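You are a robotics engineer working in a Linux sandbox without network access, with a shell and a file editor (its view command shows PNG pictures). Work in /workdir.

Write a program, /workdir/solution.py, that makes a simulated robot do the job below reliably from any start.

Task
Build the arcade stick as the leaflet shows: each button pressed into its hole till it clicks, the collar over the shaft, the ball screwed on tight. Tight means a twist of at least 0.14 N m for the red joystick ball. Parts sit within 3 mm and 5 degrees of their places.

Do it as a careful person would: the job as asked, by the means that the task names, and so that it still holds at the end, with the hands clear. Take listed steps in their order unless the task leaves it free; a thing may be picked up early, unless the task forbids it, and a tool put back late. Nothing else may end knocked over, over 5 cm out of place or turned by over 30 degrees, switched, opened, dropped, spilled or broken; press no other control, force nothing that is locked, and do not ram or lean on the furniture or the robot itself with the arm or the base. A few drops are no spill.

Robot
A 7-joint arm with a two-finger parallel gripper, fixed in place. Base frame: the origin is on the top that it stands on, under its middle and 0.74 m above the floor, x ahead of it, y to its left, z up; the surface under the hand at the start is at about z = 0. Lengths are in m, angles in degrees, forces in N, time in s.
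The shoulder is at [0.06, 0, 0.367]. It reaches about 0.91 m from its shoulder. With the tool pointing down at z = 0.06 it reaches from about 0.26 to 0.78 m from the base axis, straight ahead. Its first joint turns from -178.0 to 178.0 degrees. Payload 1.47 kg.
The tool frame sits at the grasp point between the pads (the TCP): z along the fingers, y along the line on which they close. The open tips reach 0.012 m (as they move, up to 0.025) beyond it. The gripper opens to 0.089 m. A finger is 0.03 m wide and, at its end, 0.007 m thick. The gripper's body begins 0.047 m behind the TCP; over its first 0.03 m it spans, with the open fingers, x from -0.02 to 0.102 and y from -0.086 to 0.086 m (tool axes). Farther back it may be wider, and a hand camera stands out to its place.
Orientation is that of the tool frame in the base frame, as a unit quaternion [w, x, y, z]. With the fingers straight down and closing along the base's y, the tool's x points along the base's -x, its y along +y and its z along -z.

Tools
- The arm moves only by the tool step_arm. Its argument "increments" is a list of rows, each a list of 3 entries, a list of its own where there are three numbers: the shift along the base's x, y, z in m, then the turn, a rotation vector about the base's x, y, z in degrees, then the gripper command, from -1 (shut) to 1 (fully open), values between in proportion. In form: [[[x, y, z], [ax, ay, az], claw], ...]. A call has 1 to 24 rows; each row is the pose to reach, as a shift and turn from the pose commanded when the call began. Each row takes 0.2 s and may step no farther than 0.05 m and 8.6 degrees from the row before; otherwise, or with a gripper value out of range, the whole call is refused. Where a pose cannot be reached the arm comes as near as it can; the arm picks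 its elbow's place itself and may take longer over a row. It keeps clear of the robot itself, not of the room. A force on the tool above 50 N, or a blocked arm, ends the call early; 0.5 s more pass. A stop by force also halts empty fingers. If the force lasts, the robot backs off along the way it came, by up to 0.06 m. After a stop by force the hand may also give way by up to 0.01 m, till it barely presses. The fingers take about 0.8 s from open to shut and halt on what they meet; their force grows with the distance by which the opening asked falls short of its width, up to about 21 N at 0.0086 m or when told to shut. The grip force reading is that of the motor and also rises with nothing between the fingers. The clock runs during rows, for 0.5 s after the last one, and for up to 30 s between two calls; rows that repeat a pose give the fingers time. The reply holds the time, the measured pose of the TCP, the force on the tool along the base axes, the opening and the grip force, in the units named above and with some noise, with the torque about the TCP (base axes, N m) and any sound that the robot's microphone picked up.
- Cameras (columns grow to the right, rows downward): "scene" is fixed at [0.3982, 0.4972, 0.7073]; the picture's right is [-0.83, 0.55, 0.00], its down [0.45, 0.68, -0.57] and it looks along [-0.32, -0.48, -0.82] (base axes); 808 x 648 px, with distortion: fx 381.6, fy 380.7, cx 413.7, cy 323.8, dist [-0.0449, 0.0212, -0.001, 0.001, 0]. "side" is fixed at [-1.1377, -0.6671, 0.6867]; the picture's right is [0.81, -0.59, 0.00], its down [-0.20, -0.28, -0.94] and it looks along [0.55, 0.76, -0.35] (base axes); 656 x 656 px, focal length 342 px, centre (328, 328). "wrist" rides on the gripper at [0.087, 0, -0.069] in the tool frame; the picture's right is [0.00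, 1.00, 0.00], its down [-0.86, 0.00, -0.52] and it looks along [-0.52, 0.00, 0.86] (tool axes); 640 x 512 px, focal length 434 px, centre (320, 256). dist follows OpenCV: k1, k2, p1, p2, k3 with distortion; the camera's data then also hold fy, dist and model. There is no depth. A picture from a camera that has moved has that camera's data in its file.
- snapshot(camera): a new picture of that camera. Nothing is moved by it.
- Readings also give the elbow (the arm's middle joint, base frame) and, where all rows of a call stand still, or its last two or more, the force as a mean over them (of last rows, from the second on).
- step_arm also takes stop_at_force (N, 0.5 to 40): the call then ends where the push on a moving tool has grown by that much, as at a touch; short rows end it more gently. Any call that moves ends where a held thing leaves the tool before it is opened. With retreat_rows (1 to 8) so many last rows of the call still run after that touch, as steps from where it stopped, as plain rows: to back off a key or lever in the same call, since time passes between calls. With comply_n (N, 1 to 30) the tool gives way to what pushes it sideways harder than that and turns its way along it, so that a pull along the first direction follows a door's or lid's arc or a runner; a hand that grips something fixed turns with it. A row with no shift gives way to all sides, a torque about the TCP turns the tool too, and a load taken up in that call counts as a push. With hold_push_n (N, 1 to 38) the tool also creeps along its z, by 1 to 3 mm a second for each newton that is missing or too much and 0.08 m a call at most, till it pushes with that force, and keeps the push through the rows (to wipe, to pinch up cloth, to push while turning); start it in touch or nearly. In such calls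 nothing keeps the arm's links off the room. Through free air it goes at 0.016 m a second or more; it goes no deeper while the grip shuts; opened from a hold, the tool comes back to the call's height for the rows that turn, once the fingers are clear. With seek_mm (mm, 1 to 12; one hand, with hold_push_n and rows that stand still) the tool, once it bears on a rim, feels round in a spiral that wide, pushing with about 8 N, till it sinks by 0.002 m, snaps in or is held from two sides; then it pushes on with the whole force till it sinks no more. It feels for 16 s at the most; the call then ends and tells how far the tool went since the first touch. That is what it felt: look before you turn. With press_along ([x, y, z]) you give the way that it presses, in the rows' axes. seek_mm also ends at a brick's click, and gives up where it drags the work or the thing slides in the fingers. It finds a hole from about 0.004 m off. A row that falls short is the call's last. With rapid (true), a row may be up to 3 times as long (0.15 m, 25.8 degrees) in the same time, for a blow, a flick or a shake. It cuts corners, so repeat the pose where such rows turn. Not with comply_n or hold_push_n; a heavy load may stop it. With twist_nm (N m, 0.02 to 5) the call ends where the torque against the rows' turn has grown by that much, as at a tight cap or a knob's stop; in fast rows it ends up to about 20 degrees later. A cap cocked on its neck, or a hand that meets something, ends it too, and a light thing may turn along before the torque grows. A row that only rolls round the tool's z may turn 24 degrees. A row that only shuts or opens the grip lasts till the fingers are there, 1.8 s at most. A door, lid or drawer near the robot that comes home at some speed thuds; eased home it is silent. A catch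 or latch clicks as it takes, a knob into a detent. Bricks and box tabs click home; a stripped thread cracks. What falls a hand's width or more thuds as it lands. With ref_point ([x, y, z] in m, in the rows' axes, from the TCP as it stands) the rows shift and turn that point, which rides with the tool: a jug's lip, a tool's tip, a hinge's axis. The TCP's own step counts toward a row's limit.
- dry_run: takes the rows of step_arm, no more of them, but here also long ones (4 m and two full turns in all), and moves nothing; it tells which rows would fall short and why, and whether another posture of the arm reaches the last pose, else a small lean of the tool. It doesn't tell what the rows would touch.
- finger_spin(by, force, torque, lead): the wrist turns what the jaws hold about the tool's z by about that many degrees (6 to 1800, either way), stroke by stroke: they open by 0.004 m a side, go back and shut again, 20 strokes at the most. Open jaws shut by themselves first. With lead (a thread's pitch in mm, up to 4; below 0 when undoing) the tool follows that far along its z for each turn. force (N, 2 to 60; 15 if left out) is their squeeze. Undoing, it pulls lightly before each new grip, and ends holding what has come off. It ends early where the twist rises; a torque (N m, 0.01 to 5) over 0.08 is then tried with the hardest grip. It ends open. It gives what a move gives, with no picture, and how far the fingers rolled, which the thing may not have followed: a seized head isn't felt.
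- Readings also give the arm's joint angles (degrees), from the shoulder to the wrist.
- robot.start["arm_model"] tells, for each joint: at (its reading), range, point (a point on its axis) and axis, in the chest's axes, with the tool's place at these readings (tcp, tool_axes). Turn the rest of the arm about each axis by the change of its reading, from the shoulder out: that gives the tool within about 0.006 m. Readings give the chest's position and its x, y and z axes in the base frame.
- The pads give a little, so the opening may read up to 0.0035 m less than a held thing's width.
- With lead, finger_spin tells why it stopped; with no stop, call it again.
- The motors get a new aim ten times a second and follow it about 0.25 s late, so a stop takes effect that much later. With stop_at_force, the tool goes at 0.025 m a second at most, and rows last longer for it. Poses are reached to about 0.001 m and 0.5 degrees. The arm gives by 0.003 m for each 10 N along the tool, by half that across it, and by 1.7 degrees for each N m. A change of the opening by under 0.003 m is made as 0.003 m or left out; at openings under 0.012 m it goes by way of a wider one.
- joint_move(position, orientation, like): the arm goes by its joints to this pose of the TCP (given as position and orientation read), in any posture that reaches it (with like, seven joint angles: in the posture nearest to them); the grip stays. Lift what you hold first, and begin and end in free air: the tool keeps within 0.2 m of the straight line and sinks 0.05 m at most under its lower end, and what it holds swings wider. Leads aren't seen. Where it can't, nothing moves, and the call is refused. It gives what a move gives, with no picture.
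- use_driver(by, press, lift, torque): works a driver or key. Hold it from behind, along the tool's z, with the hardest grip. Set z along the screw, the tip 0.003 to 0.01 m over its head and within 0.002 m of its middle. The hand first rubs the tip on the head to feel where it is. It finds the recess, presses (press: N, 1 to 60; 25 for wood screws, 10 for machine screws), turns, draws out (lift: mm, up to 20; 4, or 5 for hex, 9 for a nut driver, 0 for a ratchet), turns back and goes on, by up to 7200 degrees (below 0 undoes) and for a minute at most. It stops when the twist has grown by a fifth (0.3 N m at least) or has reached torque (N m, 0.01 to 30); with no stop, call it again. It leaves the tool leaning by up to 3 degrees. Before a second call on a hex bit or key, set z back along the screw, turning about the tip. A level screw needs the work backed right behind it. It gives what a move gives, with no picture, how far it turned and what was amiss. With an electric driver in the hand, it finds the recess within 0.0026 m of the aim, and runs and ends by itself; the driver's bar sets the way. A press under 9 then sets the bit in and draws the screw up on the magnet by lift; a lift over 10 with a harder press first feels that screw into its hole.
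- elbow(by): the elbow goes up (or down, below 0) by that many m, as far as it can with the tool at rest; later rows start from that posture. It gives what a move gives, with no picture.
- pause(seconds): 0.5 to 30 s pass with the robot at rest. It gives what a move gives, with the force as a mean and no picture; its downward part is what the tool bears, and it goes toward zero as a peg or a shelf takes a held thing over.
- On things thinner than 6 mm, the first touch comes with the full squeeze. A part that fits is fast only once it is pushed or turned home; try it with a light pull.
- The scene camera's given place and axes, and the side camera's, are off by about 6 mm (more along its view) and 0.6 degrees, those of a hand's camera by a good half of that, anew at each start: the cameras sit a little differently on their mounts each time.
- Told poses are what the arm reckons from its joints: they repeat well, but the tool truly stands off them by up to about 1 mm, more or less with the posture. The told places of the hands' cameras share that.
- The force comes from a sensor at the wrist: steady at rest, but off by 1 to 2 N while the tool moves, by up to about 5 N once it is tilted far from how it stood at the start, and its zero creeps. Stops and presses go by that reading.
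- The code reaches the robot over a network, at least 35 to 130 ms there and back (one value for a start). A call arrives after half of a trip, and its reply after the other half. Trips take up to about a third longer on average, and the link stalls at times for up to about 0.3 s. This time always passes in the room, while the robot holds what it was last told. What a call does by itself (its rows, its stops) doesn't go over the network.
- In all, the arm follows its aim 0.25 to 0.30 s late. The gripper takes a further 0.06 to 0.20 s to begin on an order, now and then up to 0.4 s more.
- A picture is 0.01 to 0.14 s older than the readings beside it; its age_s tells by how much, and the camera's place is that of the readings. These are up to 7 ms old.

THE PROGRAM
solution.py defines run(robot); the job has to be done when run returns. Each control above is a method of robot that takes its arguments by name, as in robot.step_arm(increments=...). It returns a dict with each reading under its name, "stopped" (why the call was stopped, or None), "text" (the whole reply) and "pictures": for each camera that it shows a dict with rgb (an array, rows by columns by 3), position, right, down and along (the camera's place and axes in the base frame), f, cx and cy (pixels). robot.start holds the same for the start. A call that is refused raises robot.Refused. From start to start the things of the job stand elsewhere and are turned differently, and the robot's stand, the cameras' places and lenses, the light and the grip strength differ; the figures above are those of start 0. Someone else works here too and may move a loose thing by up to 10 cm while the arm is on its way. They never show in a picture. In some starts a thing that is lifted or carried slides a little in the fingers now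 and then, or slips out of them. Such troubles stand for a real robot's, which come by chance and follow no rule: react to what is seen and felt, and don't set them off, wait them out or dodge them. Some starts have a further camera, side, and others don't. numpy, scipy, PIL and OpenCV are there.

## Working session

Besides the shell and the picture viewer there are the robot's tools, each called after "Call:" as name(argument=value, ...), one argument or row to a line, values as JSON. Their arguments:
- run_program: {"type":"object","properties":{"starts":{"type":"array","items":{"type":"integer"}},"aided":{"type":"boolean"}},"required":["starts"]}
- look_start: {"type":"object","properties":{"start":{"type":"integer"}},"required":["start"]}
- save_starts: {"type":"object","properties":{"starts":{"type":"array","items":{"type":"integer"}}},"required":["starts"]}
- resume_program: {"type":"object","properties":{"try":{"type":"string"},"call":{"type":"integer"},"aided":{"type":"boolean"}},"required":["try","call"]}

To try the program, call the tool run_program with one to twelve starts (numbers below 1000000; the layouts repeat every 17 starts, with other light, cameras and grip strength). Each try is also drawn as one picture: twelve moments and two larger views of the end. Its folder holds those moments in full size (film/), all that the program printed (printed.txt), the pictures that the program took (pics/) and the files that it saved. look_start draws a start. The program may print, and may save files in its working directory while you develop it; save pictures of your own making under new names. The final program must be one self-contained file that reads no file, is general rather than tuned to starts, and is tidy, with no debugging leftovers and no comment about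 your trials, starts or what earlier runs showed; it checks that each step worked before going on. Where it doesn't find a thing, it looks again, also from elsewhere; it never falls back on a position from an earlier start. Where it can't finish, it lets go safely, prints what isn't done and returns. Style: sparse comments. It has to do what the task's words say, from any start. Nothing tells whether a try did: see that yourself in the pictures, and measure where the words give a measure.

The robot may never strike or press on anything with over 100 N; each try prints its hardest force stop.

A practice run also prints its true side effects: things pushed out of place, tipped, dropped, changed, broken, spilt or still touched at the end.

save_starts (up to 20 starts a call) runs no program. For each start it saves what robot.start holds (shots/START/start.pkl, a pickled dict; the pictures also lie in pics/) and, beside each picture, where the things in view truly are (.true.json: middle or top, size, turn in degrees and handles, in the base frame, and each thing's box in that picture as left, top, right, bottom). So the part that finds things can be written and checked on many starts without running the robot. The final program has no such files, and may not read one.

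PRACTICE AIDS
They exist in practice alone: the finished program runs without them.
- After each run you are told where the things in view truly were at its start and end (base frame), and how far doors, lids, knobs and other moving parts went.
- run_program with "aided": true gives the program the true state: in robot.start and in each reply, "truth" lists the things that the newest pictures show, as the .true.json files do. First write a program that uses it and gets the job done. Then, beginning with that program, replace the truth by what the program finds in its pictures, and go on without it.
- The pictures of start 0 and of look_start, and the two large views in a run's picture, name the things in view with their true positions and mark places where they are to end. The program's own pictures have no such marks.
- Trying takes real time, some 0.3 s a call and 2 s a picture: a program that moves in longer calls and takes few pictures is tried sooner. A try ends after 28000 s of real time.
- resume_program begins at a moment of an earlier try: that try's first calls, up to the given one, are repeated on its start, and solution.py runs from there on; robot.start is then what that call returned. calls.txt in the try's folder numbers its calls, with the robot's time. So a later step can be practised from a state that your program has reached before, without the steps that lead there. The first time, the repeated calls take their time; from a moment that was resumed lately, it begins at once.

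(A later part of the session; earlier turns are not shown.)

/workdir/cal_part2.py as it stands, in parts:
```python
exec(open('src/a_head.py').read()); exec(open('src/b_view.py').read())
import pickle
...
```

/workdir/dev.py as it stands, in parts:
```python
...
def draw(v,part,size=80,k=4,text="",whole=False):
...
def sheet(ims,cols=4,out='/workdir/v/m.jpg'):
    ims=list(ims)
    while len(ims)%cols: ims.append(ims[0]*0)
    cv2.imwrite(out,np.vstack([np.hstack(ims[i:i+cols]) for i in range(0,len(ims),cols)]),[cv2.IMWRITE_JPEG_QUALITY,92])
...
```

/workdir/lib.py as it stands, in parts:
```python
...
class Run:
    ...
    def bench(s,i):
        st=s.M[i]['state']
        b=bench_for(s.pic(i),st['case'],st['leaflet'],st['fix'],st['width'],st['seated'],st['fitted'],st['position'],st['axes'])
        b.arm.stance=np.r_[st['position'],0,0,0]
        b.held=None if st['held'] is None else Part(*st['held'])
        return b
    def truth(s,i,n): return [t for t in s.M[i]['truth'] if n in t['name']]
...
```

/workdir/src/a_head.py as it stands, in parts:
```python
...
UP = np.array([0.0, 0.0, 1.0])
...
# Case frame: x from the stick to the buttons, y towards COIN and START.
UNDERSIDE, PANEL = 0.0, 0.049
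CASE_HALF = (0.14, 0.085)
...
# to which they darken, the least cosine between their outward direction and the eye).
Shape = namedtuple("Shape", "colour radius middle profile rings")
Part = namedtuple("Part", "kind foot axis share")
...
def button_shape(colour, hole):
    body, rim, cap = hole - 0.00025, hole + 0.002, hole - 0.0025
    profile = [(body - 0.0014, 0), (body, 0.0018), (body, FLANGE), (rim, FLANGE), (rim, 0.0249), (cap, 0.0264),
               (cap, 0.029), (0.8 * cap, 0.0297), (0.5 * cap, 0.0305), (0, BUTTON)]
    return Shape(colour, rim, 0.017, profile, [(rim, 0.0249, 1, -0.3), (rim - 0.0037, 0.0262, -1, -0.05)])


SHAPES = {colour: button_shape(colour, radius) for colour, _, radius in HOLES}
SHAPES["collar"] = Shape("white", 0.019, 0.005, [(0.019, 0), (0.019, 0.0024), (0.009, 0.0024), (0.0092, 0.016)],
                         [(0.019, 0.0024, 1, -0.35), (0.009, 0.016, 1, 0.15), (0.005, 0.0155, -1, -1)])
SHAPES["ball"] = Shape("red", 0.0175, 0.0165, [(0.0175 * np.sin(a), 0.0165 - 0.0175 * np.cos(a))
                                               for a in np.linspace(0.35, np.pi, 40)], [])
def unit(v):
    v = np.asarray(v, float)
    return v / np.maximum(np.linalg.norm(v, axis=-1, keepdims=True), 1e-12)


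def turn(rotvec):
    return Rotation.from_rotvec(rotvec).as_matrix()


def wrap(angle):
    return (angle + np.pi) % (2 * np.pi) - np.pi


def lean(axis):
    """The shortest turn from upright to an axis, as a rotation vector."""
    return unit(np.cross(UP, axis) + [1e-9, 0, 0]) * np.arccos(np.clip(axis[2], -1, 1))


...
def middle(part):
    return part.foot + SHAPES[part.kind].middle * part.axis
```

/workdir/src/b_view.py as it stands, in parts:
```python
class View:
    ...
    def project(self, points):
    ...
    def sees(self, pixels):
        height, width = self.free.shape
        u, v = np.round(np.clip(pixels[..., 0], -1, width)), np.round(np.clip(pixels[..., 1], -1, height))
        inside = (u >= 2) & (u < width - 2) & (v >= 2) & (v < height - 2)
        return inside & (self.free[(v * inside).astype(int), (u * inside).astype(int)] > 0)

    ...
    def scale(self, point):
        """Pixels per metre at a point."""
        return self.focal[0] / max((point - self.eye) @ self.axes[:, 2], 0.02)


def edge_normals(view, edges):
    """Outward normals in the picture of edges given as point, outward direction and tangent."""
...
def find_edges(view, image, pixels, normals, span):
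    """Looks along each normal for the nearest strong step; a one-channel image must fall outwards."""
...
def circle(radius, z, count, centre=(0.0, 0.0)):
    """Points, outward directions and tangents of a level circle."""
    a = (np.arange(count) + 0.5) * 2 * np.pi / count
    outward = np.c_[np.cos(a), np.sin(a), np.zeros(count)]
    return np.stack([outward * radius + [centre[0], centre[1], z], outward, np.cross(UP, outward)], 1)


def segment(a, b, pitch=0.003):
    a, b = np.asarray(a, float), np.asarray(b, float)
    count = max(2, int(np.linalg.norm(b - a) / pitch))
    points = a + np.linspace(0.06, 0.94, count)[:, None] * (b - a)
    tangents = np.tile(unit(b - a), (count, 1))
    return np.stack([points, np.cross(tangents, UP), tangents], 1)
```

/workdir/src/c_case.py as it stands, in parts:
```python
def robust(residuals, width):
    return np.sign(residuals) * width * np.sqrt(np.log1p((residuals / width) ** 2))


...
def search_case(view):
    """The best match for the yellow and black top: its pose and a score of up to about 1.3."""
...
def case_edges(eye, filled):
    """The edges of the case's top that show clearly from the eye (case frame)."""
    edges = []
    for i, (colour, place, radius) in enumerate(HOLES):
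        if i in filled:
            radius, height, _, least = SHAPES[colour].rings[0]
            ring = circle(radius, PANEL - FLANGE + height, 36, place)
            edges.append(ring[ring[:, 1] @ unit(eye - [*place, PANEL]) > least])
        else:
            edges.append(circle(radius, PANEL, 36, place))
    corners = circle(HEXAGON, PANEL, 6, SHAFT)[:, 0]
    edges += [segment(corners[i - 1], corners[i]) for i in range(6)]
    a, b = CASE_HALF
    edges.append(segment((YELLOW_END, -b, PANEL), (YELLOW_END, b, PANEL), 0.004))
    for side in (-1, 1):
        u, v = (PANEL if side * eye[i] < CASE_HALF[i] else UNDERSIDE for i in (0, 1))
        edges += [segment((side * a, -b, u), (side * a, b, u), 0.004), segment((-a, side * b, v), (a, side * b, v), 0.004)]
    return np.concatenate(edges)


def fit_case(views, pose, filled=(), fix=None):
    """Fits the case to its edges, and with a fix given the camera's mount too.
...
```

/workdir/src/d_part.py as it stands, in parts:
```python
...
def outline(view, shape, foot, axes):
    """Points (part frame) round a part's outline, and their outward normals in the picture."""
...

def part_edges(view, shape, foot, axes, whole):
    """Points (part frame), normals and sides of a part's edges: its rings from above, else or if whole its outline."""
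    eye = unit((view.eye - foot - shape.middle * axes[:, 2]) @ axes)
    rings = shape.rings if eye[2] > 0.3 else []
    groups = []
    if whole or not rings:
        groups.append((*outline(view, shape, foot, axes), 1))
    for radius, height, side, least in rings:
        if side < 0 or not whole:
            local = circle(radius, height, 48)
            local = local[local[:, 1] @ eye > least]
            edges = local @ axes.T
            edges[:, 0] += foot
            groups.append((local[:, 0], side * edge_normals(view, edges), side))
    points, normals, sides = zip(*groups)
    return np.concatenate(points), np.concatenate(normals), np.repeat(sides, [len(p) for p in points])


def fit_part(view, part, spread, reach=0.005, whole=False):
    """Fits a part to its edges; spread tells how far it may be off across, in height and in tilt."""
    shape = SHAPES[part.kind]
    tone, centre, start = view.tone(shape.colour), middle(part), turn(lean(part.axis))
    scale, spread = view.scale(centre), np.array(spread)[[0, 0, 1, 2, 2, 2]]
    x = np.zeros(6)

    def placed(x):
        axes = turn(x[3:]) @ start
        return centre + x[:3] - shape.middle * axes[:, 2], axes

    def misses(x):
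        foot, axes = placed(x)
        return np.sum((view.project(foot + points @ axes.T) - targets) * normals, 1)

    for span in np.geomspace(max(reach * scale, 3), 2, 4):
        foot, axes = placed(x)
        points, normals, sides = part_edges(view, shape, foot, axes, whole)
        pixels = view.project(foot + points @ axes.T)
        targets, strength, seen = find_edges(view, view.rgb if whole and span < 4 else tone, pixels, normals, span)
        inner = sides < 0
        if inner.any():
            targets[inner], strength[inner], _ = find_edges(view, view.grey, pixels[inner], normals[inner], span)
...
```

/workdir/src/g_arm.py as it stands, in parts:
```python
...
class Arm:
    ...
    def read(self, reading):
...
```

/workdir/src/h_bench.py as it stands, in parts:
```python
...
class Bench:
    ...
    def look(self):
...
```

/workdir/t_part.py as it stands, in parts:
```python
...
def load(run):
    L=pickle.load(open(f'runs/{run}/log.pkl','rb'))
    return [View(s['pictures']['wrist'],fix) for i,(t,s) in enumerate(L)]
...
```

View /workdir/v/m.jpg

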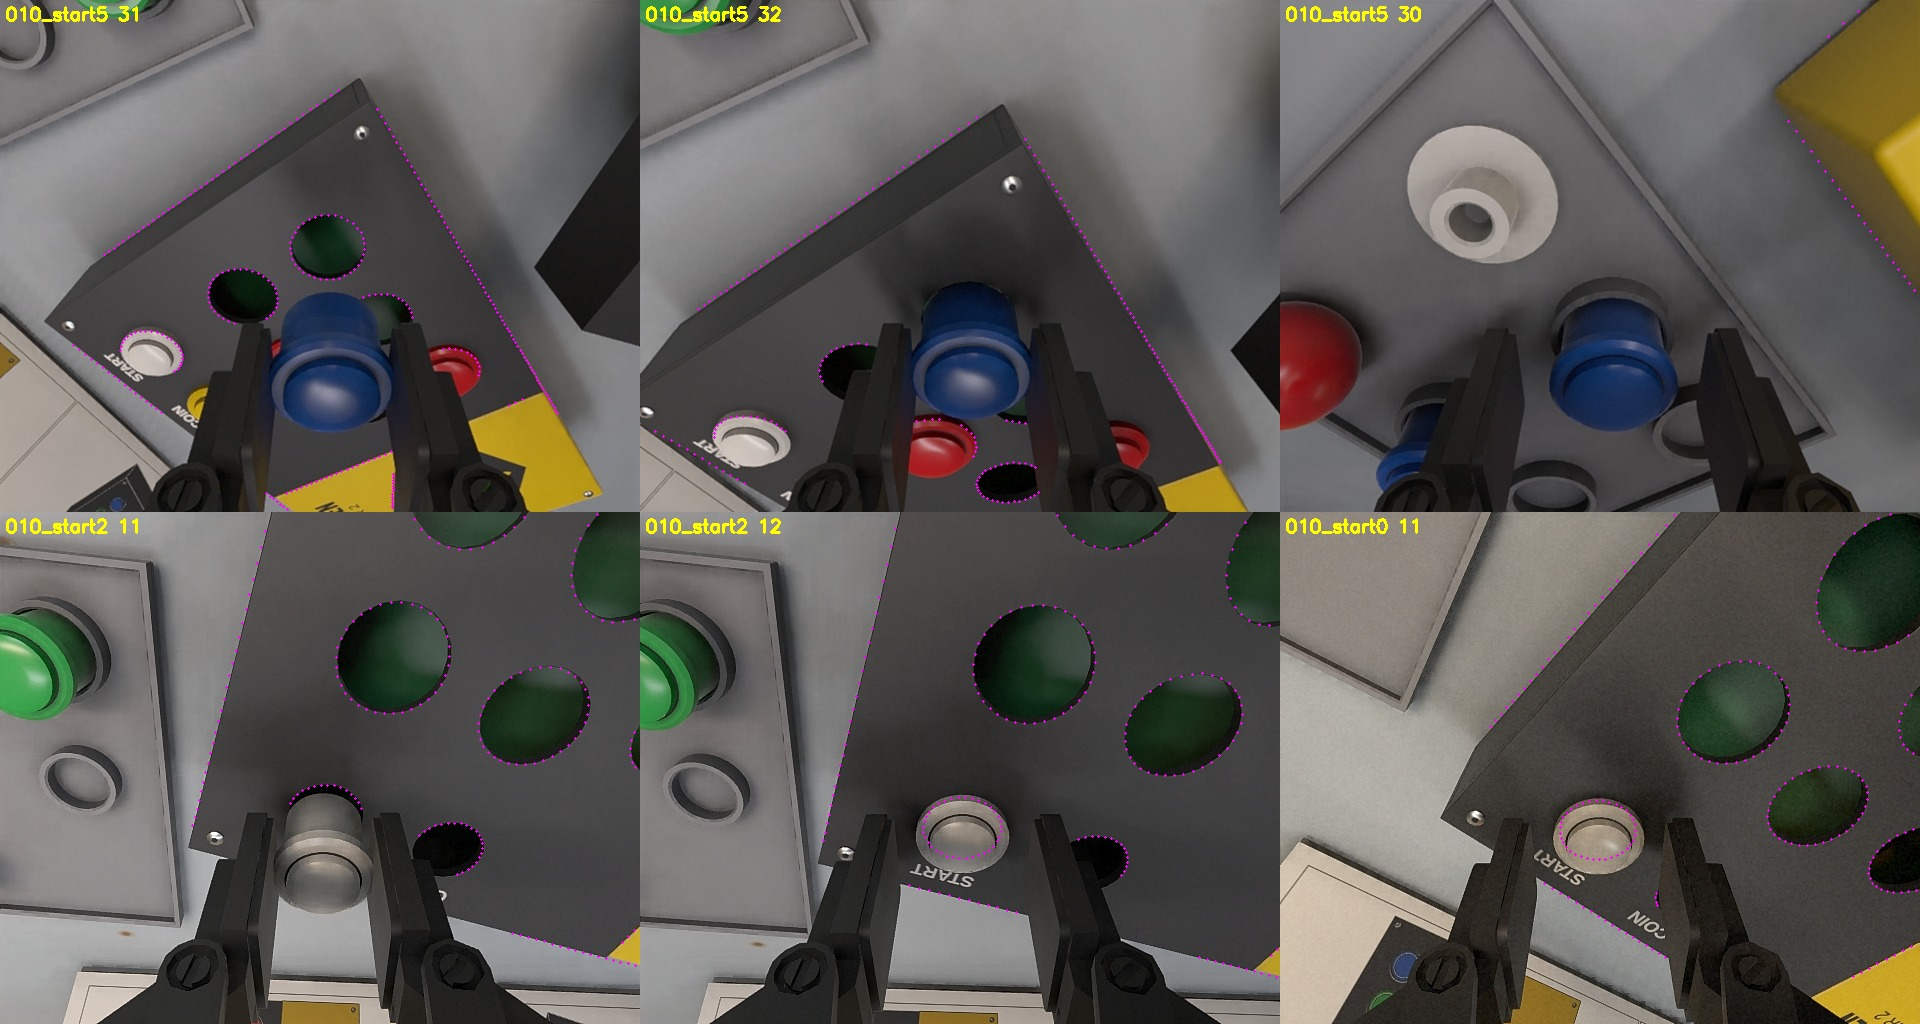

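```bash
cd /workdir; python3 - <<'EOF'
import re
p='src/a_head.py'; s=open(p).read()
s=s.replace("UNDERSIDE, PANEL = 0.0, 0.049","UNDERSIDE, PANEL = 0.004, 0.049"); open(p,'w').write(s)
p='src/c_case.py'; s=open(p).read()
old=s[s.index("    for side in (-1, 1):\n        u, v ="):s.index("    return np.concatenate(edges)")]
new='''    for i, side in product((0, 1), (-1, 1)):
        z, pitch = (PANEL, 0.004) if side * eye[i] < CASE_HALF[i] else (UNDERSIDE, 0.01)
        ends = [(side * a, k * b, z) if i == 0 else (k * a, side * b, z) for k in (-1, 1)]
        edges.append(segment(*ends, pitch))
'''
s=s.replace(old,new); open(p,'w').write(s)
EOF
cat > t_surv.py <<'EOF'
exec(open('lib.py').read())
for n in ['010_start9','010_start2','010_start0','010_start5','010_start11','010_start8']:
    R=Run(n); idx=[i for i,m in enumerate(R.M) if m['cam']=='wrist']
    pairs=[(i,i+1) for i in idx if i+1 in idx and R.M[i]['pic']['position'][2]>0.36 and R.M[i+1]['pic']['position'][2]>0.36 and np.linalg.norm(R.M[i]['state']['position']-R.M[i+1]['state']['position'])<0.01][:5]
    t=[R.truth(i,'stick case') for i in idx]; t=[x for x in t if x][0][0]; print(n,t['centre'],t['yaw'])
    for pr in pairs:
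        views=[]
        for i in pr:
            b=R.bench(i); b.fix=np.zeros(6); views.append(b.look())
        S=[search_case(v) for v in views]
        print('  ',pr,[(np.round(p[:2]*1000),round(np.degrees(wrap(p[2]))),round(s,2)) for p,s in S],end=' ')
        a,c=S[0][0],S[1][0]
        half=np.r_[(c-a)[:2],wrap(c[2]-a[2])]/2
        if np.linalg.norm(half[:2])>0.03: print(); continue
        fix=np.r_[np.r_[half[:2],0]@views[0].told_axes,0,0,0]
        for f0 in (np.zeros(6),fix):
            pose,f,share=fit_case(views,a+half,(),f0); print('\n        ',pose[:2]*1000,round(np.degrees(wrap(pose[2])),2),f*1000,round(share,2),end='')
        print()
EOF
python3 t_surv.py
```

```text
010_start9 [0.356, 0.23, 0.041] -91.0
   (1, 2) [(array([357., 227.]), -90, 0.81), (array([355., 229.]), -92, 1.12)] 
         [355.64 229.32] -91.28 [ 0.13 -3.29 -3.63 -7.87  1.88  0.91] 0.98
         [355.64 229.32] -91.28 [ 0.1  -3.35 -3.64 -8.04  1.98  0.93] 0.97
010_start2 [0.265, 0.003, 0.041] -103.0
   (1, 2) [(array([265.,   3.]), -104, 1.15), (array([267.,   3.]), -103, 0.72)] 
         [265.88   3.61] -103.39 [-0.81  1.75 -0.48  3.95  0.22  0.65] 0.88
         [265.88   3.6 ] -103.38 [-0.86  1.73 -0.48  3.89  0.42  0.48] 0.89
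010_start0 [0.327, -0.028, 0.041] -133.0
   (1, 2) [(array([329., -29.]), -133, 1.11), (array([323., -29.]), -133, 0.88)] 
         [326.97 -28.8 ] -132.92 [ 0.02 -0.28 -4.14 -1.64  5.96  3.27] 0.87
         [326.96 -28.81] -132.96 [ 0.22 -0.26 -4.13 -1.58  5.25  3.71] 0.87
010_start5 [0.258, -0.146, 0.041] -128.0
   (1, 2) [(array([ 257., -141.]), -128, 1.14), (array([ 261., -149.]), -128, 0.66)] 
         [ 258.55 -145.72] -128.07 [-2.92 -4.96  1.26 -6.99 -1.55 -0.13] 0.94
         [ 258.55 -145.73] -128.01 [-3.24 -5.03  1.26 -7.2  -0.46 -0.62] 0.94
010_start11 [0.432, -0.306, 0.041] 168.0
   (1, 2) [(array([ 439., -301.]), 167, 1.19), (array([ 427., -311.]), 168, 0.83)] 
         [ 431.41 -306.15] 167.83 [ 0.09 -6.89  5.37  0.9   3.07  2.09] 0.9
         [ 431.42 -306.15] 167.82 [ 0.11 -7.12  5.32  0.22  2.92  2.39] 0.91
   (3, 4) [(array([ 431., -311.]), 167, 0.49), (array([ 441., -303.]), 166, 0.89)] 
         [ 431.15 -306.58] 167.85 [ 1.03 -6.42  5.3   1.93  0.37  0.15] 0.98
         [ 431.13 -306.61] 167.84 [ 1.05 -6.54  5.28  1.56  0.23  0.39] 0.98
   (5, 6) [(array([649., 183.]), 0, 0.19), (array([ 431., -325.]), 170, 1.06)] 
   (7, 8) [(array([ 437., -323.]), -103, 0.51), (array([ 35., 187.]), -18, 0.18)] 
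   (9, 10) [(array([ 441., -303.]), 166, 0.88), (array([ 429., -313.]), 168, 0.53)] 
         [ 431.13 -306.37] 167.85 [ 0.8  -6.29  5.5   2.24  1.01  0.6 ] 0.97
         [ 431.09 -306.4 ] 167.83 [ 0.83 -6.44  5.47  1.8   0.83  0.89] 0.97
010_start8 [0.279, 0.23, 0.041] -109.0
   (1, 2) [(array([279., 229.]), -108, 0.98), (array([281., 235.]), -110, 1.17)] 
         [279.36 230.4 ] -108.9 [ 2.35 -2.23  6.06 -2.07  3.82  1.49] 0.91
         [279.36 230.39] -108.93 [ 2.47 -2.26  6.06 -2.17  3.31  2.  ] 0.91
   (3, 4) [(array([281., 235.]), -110, 1.17), (array([277., 229.]), -109, 0.97)] 
         [279.36 230.31] -108.92 [ 2.27 -2.19  6.09 -2.15  4.12  2.27] 0.95
         [279.34 230.31] -108.97 [ 2.41 -2.19  6.09 -2.14  3.52  2.94] 0.95
   (5, 6) [(array([ 667., -185.]), 109, 0.15), (array([285., 233.]), -107, 1.06)] 
   (10, 11) [(array([281., 235.]), -109, 1.18), (array([277., 229.]), -108, 0.69)] 
         [279.13 230.3 ] -108.83 [ 2.39 -2.84  6.11 -3.61  3.67  1.22] 0.94
         [279.14 230.34] -108.88 [ 2.52 -2.86  6.11 -3.66  3.09  1.87] 0.94
   (12, 13) [(array([181., -73.]), 13, 0.11), (array([571.,  71.]), -17, 0.31)] 
```

```bash
cd /workdir; cat > mk_loose.py <<'EOF'
exec(open('lib.py').read())
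KIND={'white snap':'white','yellow snap':'yellow','red snap':'red','blue snap':'blue','green snap':'green','collar':'collar','ball':'ball'}
def kind_of(name):
    for k,v in KIND.items():
        if k in name: return v
S=[]
for n in sys.argv[1:]:
    R=Run(n)
    for i,m in enumerate(R.M):
        if m['cam']!='wrist' or not m['truth'] or m['state'] is None or not np.any(m['state']['fix']): continue
        b=R.bench(i); v=b.look()
        for t in m['truth']:
            k=kind_of(t['name'])
            if k and abs(t['foot_top_z'][0]-0.005)<0.0015 and t['tilt']<2:
                p=Part(k,np.r_[t['centre'][:2],0.005],UP,0)
                ring=v.sees(v.project(middle(p)+0.02*circle(1,0,6)[:,0]))
                if ring.sum()>=4 and v.scale(middle(p))>1100 and b.held is None: S.append((n,i,k,p.foot,int(ring.sum()),v.scale(middle(p))))
pickle.dump(S,open('loose.pkl','wb')); print(len(S))
import collections; print(collections.Counter(s[2] for s in S))
EOF
python3 mk_loose.py 010_start9 010_start2 010_start0 010_start5
cat > t_loose.py <<'EOF'
exec(open('lib.py').read())
S=pickle.load(open('loose.pkl','rb')); RR={}; rng=np.random.default_rng(0)
rows=[]
for n,i,k,foot,ring,sc in S:
    R=RR.setdefault(n,None) or Run(n); RR[n]=R
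    v=R.bench(i).look()
    g=Part(k,foot+np.r_[rng.normal(0,0.0015,2),0],UP,0)
    a=fit_part(v,g,(0.004,0.002,1e-4)); w=fit_part(v,g,(0.004,0.002,1e-4),0.005,True)
    rows.append((n,i,k,ring,sc,a,w,foot))
pickle.dump([tuple(tuple(x) if isinstance(x,Part) else x for x in r) for r in rows],open('loose_res.pkl','wb'))
for k in SHAPES:
    r=[x for x in rows if x[2]==k]
    for j,name in ((5,'rings'),(6,'whole')):
        sh=np.array([x[j].share for x in r]); e=np.array([x[j].foot-x[7] for x in r])*1000
        print(k,name,len(r),'share pct',np.percentile(sh,[0,5,25,50]),'xy err',np.percentile(np.linalg.norm(e[:,:2],axis=1),[50,90,100]),'z',np.percentile(e[:,2],[0,10,50,90,100]))
bad=sorted(rows,key=lambda x:x[5].share)[:12]
sheet([draw(RR[x[0]].bench(x[1]).look(),x[5],text=f'{x[0][-2:]} {x[1]} {x[2]} {x[5].share:.2f} w{x[6].share:.2f}') for x in bad],4)
EOF
python3 t_loose.py
```

```text
224
Counter({'blue': 55, 'green': 49, 'ball': 34, 'red': 30, 'collar': 24, 'yellow': 20, 'white': 12})
white rings 12 share pct [0.58 0.63 0.77 1.  ] xy err [0.85 1.2  1.31] z [-0.02  0.09  0.74  1.59  1.7 ]
white whole 12 share pct [0.88 0.88 0.88 0.91] xy err [0.79 0.98 1.13] z [-1.5  -0.17  0.3   0.76  1.18]
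yellow rings 20 share pct [0.87 0.9  1.   1.  ] xy err [1.13 1.38 1.55] z [-0.51 -0.42  0.04  0.56  1.2 ]
yellow whole 20 share pct [0.83 0.83 0.86 0.93] xy err [1.13 1.55 1.83] z [-3.7  -0.96  0.07  0.4   0.99]
red rings 30 share pct [0.23 0.47 0.9  0.96] xy err [0.64 1.19 1.73] z [-0.63 -0.25  0.    0.67  0.85]
red whole 30 share pct [0.66 0.75 0.85 0.88] xy err [1.12 3.31 4.62] z [-3.82 -2.5  -0.89 -0.04  0.72]
blue rings 55 share pct [0.4  0.77 0.93 1.  ] xy err [0.88 1.24 1.57] z [-0.67 -0.35  0.18  0.82  1.15]
blue whole 55 share pct [0.64 0.78 0.86 0.9 ] xy err [0.95 2.1  4.53] z [-5.07 -2.04 -0.29  0.24  1.25]
green rings 49 share pct [0.25 0.5  0.83 1.  ] xy err [0.82 1.46 1.85] z [-1.55 -0.3   0.06  0.59  1.05]
green whole 49 share pct [0.71 0.73 0.81 0.88] xy err [0.88 1.77 3.41] z [-6.07 -3.4  -0.12  0.31  1.11]
collar rings 24 share pct [0.62 0.65 0.94 1.  ] xy err [0.82 1.42 1.52] z [-1.02 -0.8  -0.09  0.89  1.23]
collar whole 24 share pct [0.61 0.67 0.82 0.97] xy err [1.27 4.39 5.69] z [-4.47 -4.02 -1.23 -0.06  0.63]
ball rings 34 share pct [0.86 0.92 1.   1.  ] xy err [1.68 2.58 4.51] z [-4.45 -3.86 -1.84 -0.27  0.66]
ball whole 34 share pct [0.72 0.81 0.88 0.95] xy err [1.48 2.97 5.33] z [-6.29 -5.03 -1.65  0.26  1.07]
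```

View /workdir/v/m.jpg

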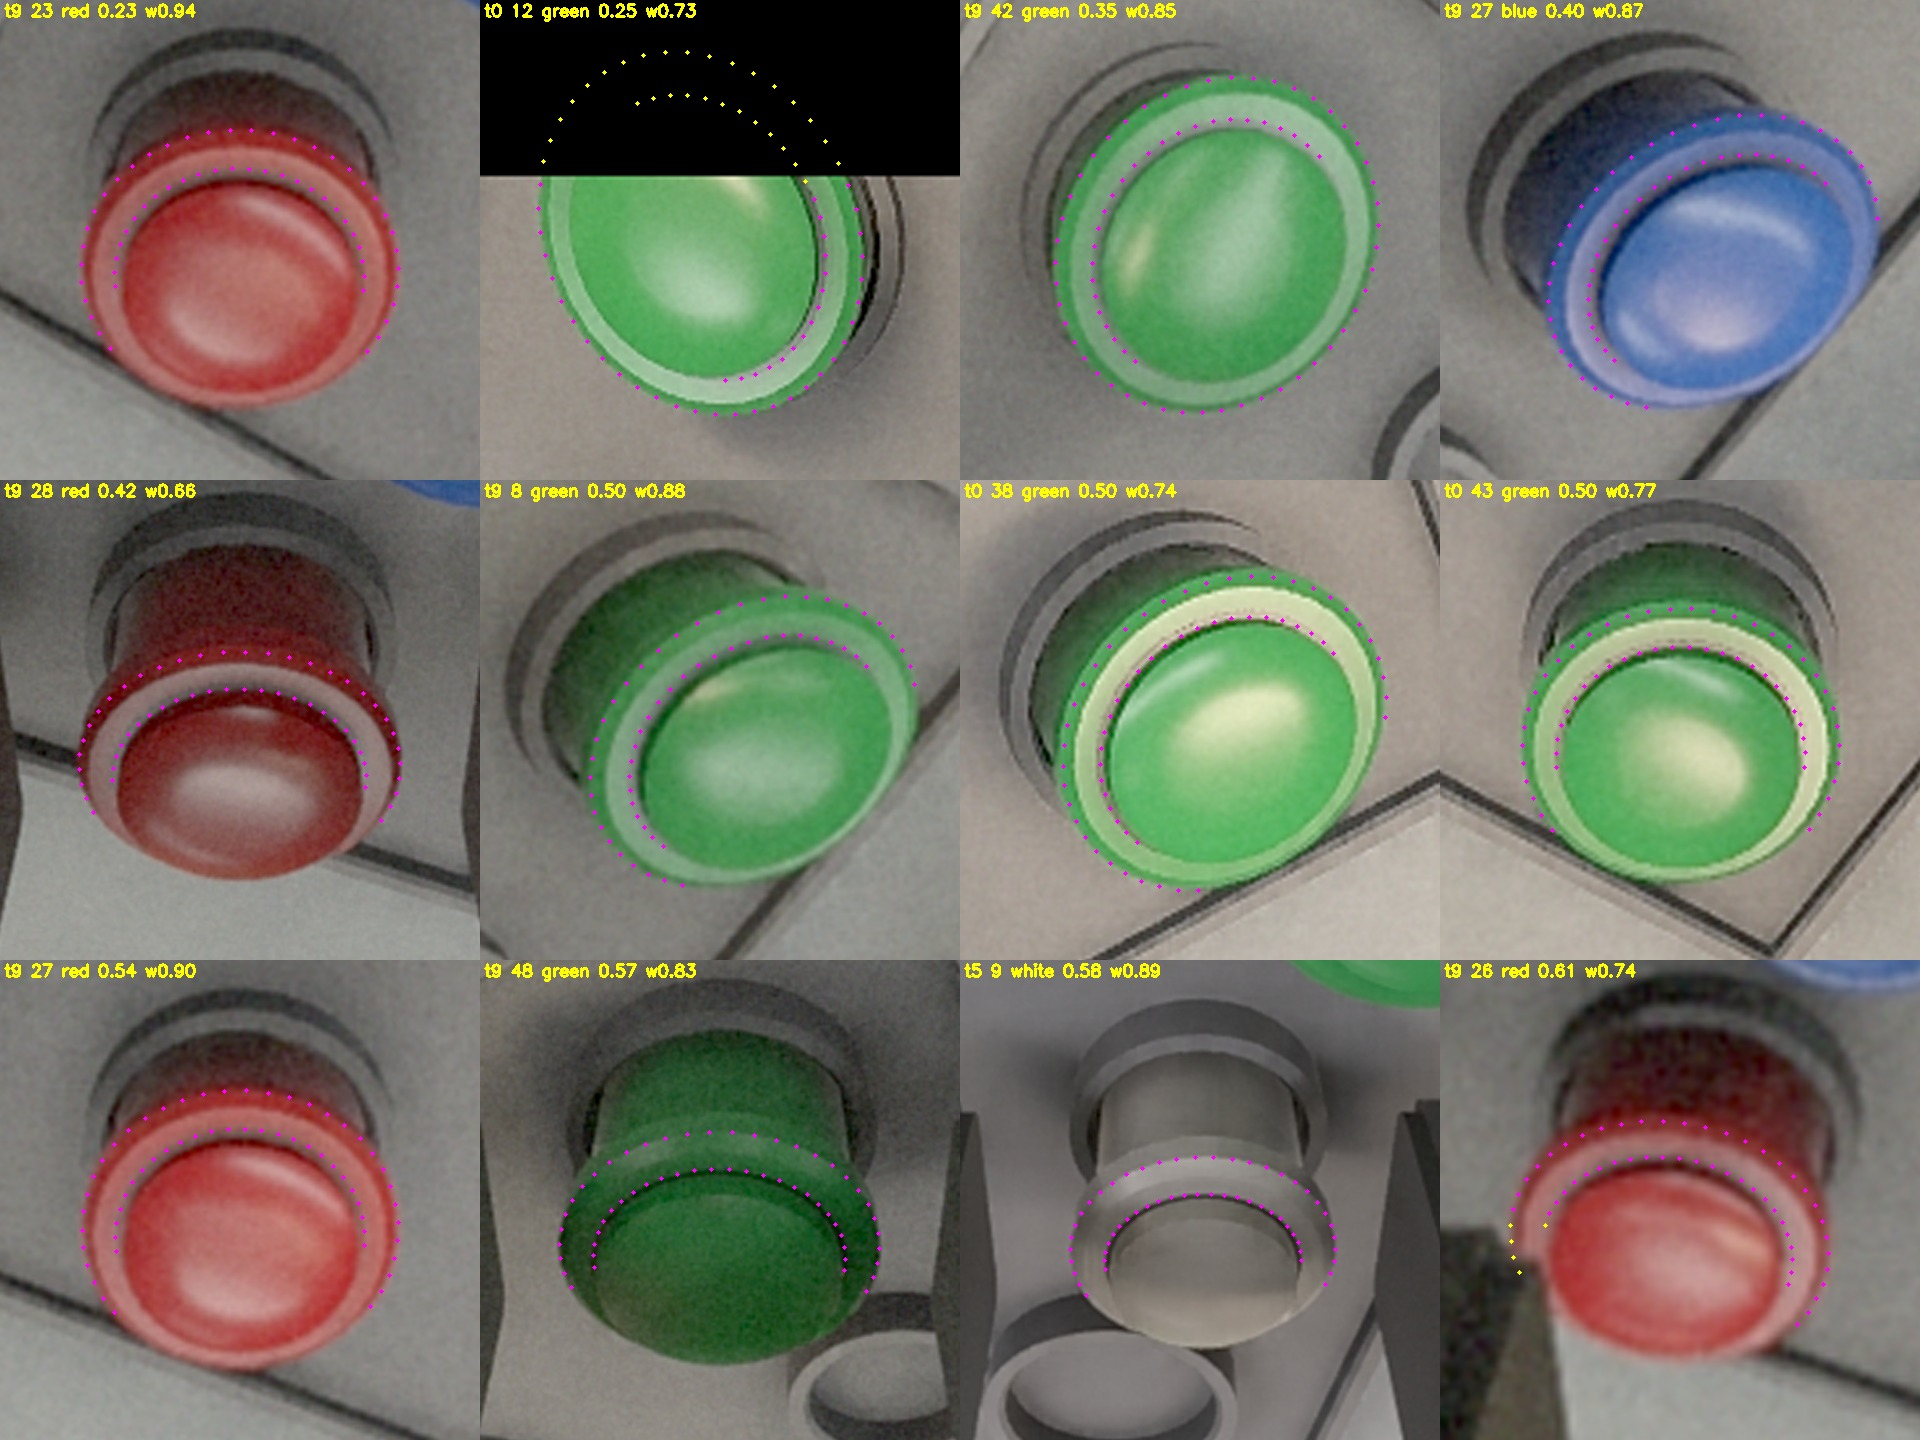

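```bash
cd /workdir; cp src/d_part.py /tmp/d_part_old.py; python3 - <<'EOF'
p='src/d_part.py'; s=open(p).read()
old=s[s.index("def part_edges"):]
new='''def part_edges(view, shape, foot, axes, whole):
    """Points (part frame), normals and sides of a part's edges; unless whole, its foot may be hidden."""
    eye = unit((view.eye - foot - shape.middle * axes[:, 2]) @ axes)
    points, normals = outline(view, shape, foot, axes)
    bare = whole | (points[:, 2] >= shape.sunk)
    groups = [(points[bare], normals[bare], 1)]
    for radius, height, side, least in shape.rings:
        if eye[2] > 0.3 and (side < 0 or not whole):
            local = circle(radius, height, 48)
            local = local[local[:, 1] @ eye > least]
            edges = local @ axes.T
            edges[:, 0] += foot
            groups.append((local[:, 0], side * edge_normals(view, edges), side))
    points, normals, sides = zip(*groups)
    return np.concatenate(points), np.concatenate(normals), np.repeat(sides, [len(p) for p in points])


def fit_part(view, part, spread, reach=0.005, whole=False):
    """Fits a part to its edges; spread tells how far it may be off across, in height and in tilt."""
    shape = SHAPES[part.kind]
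    tone, centre, start = view.tone(shape.colour), middle(part), turn(lean(part.axis))
    scale, spread = view.scale(centre), np.array(spread)[[0, 0, 1, 2, 2, 2]]
    x = np.zeros(6)

    def placed(x):
        axes = turn(x[3:]) @ start
        return centre + x[:3] - shape.middle * axes[:, 2], axes

    def misses(x):
        foot, axes = placed(x)
        return np.sum((view.project(foot + points @ axes.T) - targets) * normals, 1)

    for span in np.geomspace(max(reach * scale, 3), 2, 4):
        foot, axes = placed(x)
        points, normals, sides = part_edges(view, shape, foot, axes, whole)
        pixels = view.project(foot + points @ axes.T)
        targets, strength, seen = find_edges(view, view.rgb if whole and span < 4 else tone, pixels, normals, span)
        inner = sides < 0
        if inner.any():
            targets[inner], strength[inner], _ = find_edges(view, view.grey, pixels[inner], normals[inner], max(span, 3))
        good = seen & (strength > 5)
        if good.sum() < 12:
            return part._replace(share=0.0)
        weight = good * np.sqrt(np.minimum(strength / np.median(strength[good]), 1)) * np.where(inner & (not whole), 0.4, 1)
        x = least_squares(lambda x: np.r_[weight * robust(misses(x), span / 3), 0.7 * x / spread],
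                          x, x_scale=spread, max_nfev=6).x
    met = good & (abs(misses(x)) < np.where(inner & (not whole), max(0.001 * scale, 1.2), 1.2))
    foot, axes = placed(x)
    return Part(part.kind, foot, axes[:, 2], float(met.sum() / max(seen.sum(), 0.6 * len(seen))))
'''
s=s.replace(old,new); open(p,'w').write(s)
p='src/a_head.py'; s=open(p).read()
s=s.replace('"colour radius middle profile rings"','"colour radius middle sunk profile rings"')
s=s.replace("Shape(colour, rim, 0.017, profile,","Shape(colour, rim, 0.017, 0.024, profile,")
s=s.replace('Shape("white", 0.019, 0.005, [','Shape("white", 0.019, 0.005, 0.002, [')
s=s.replace('Shape("red", 0.0175, 0.0165, [','Shape("red", 0.0175, 0.0165, 0.0, [')
open(p,'w').write(s)
EOF
python3 t_loose.py
```

```text
white rings 12 share pct [0.2  0.51 0.87 0.99] xy err [0.88 1.26 3.21] z [-0.63  0.23  0.84  1.55  1.77]
white whole 12 share pct [0.88 0.88 0.88 0.91] xy err [0.79 0.98 1.13] z [-1.5  -0.17  0.3   0.76  1.18]
yellow rings 20 share pct [0.95 0.96 1.   1.  ] xy err [1.05 1.42 1.56] z [-0.54 -0.51 -0.03  0.78  1.76]
yellow whole 20 share pct [0.83 0.83 0.86 0.93] xy err [1.13 1.55 1.83] z [-3.7  -0.96  0.07  0.4   0.99]
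red rings 30 share pct [0.9  0.94 0.97 1.  ] xy err [0.61 1.18 1.42] z [-0.69 -0.24  0.03  0.82  1.23]
red whole 30 share pct [0.66 0.75 0.85 0.88] xy err [1.12 3.31 4.62] z [-3.82 -2.5  -0.89 -0.04  0.72]
blue rings 55 share pct [0.86 0.92 1.   1.  ] xy err [0.75 1.26 1.58] z [-0.86 -0.34  0.15  0.97  1.49]
blue whole 55 share pct [0.68 0.78 0.86 0.9 ] xy err [0.95 1.78 4.53] z [-5.07 -1.84 -0.22  0.24  1.25]
green rings 49 share pct [0.46 0.82 0.98 1.  ] xy err [0.87 1.35 9.4 ] z [-11.23  -0.24   0.08   0.71   1.13]
green whole 49 share pct [0.71 0.73 0.81 0.88] xy err [0.88 1.77 3.41] z [-6.07 -3.4  -0.12  0.31  1.11]
collar rings 24 share pct [0.69 0.77 1.   1.  ] xy err [0.82 1.16 1.32] z [-0.51 -0.18  0.44  1.52  1.74]
collar whole 24 share pct [0.61 0.67 0.82 0.96] xy err [1.27 4.39 5.69] z [-4.47 -4.02 -1.23 -0.06  0.63]
ball rings 34 share pct [0.86 0.92 1.   1.  ] xy err [1.68 2.58 4.51] z [-4.45 -3.86 -1.84 -0.27  0.66]
ball whole 34 share pct [0.72 0.81 0.88 0.95] xy err [1.48 2.97 5.33] z [-6.29 -5.03 -1.65  0.26  1.07]
```

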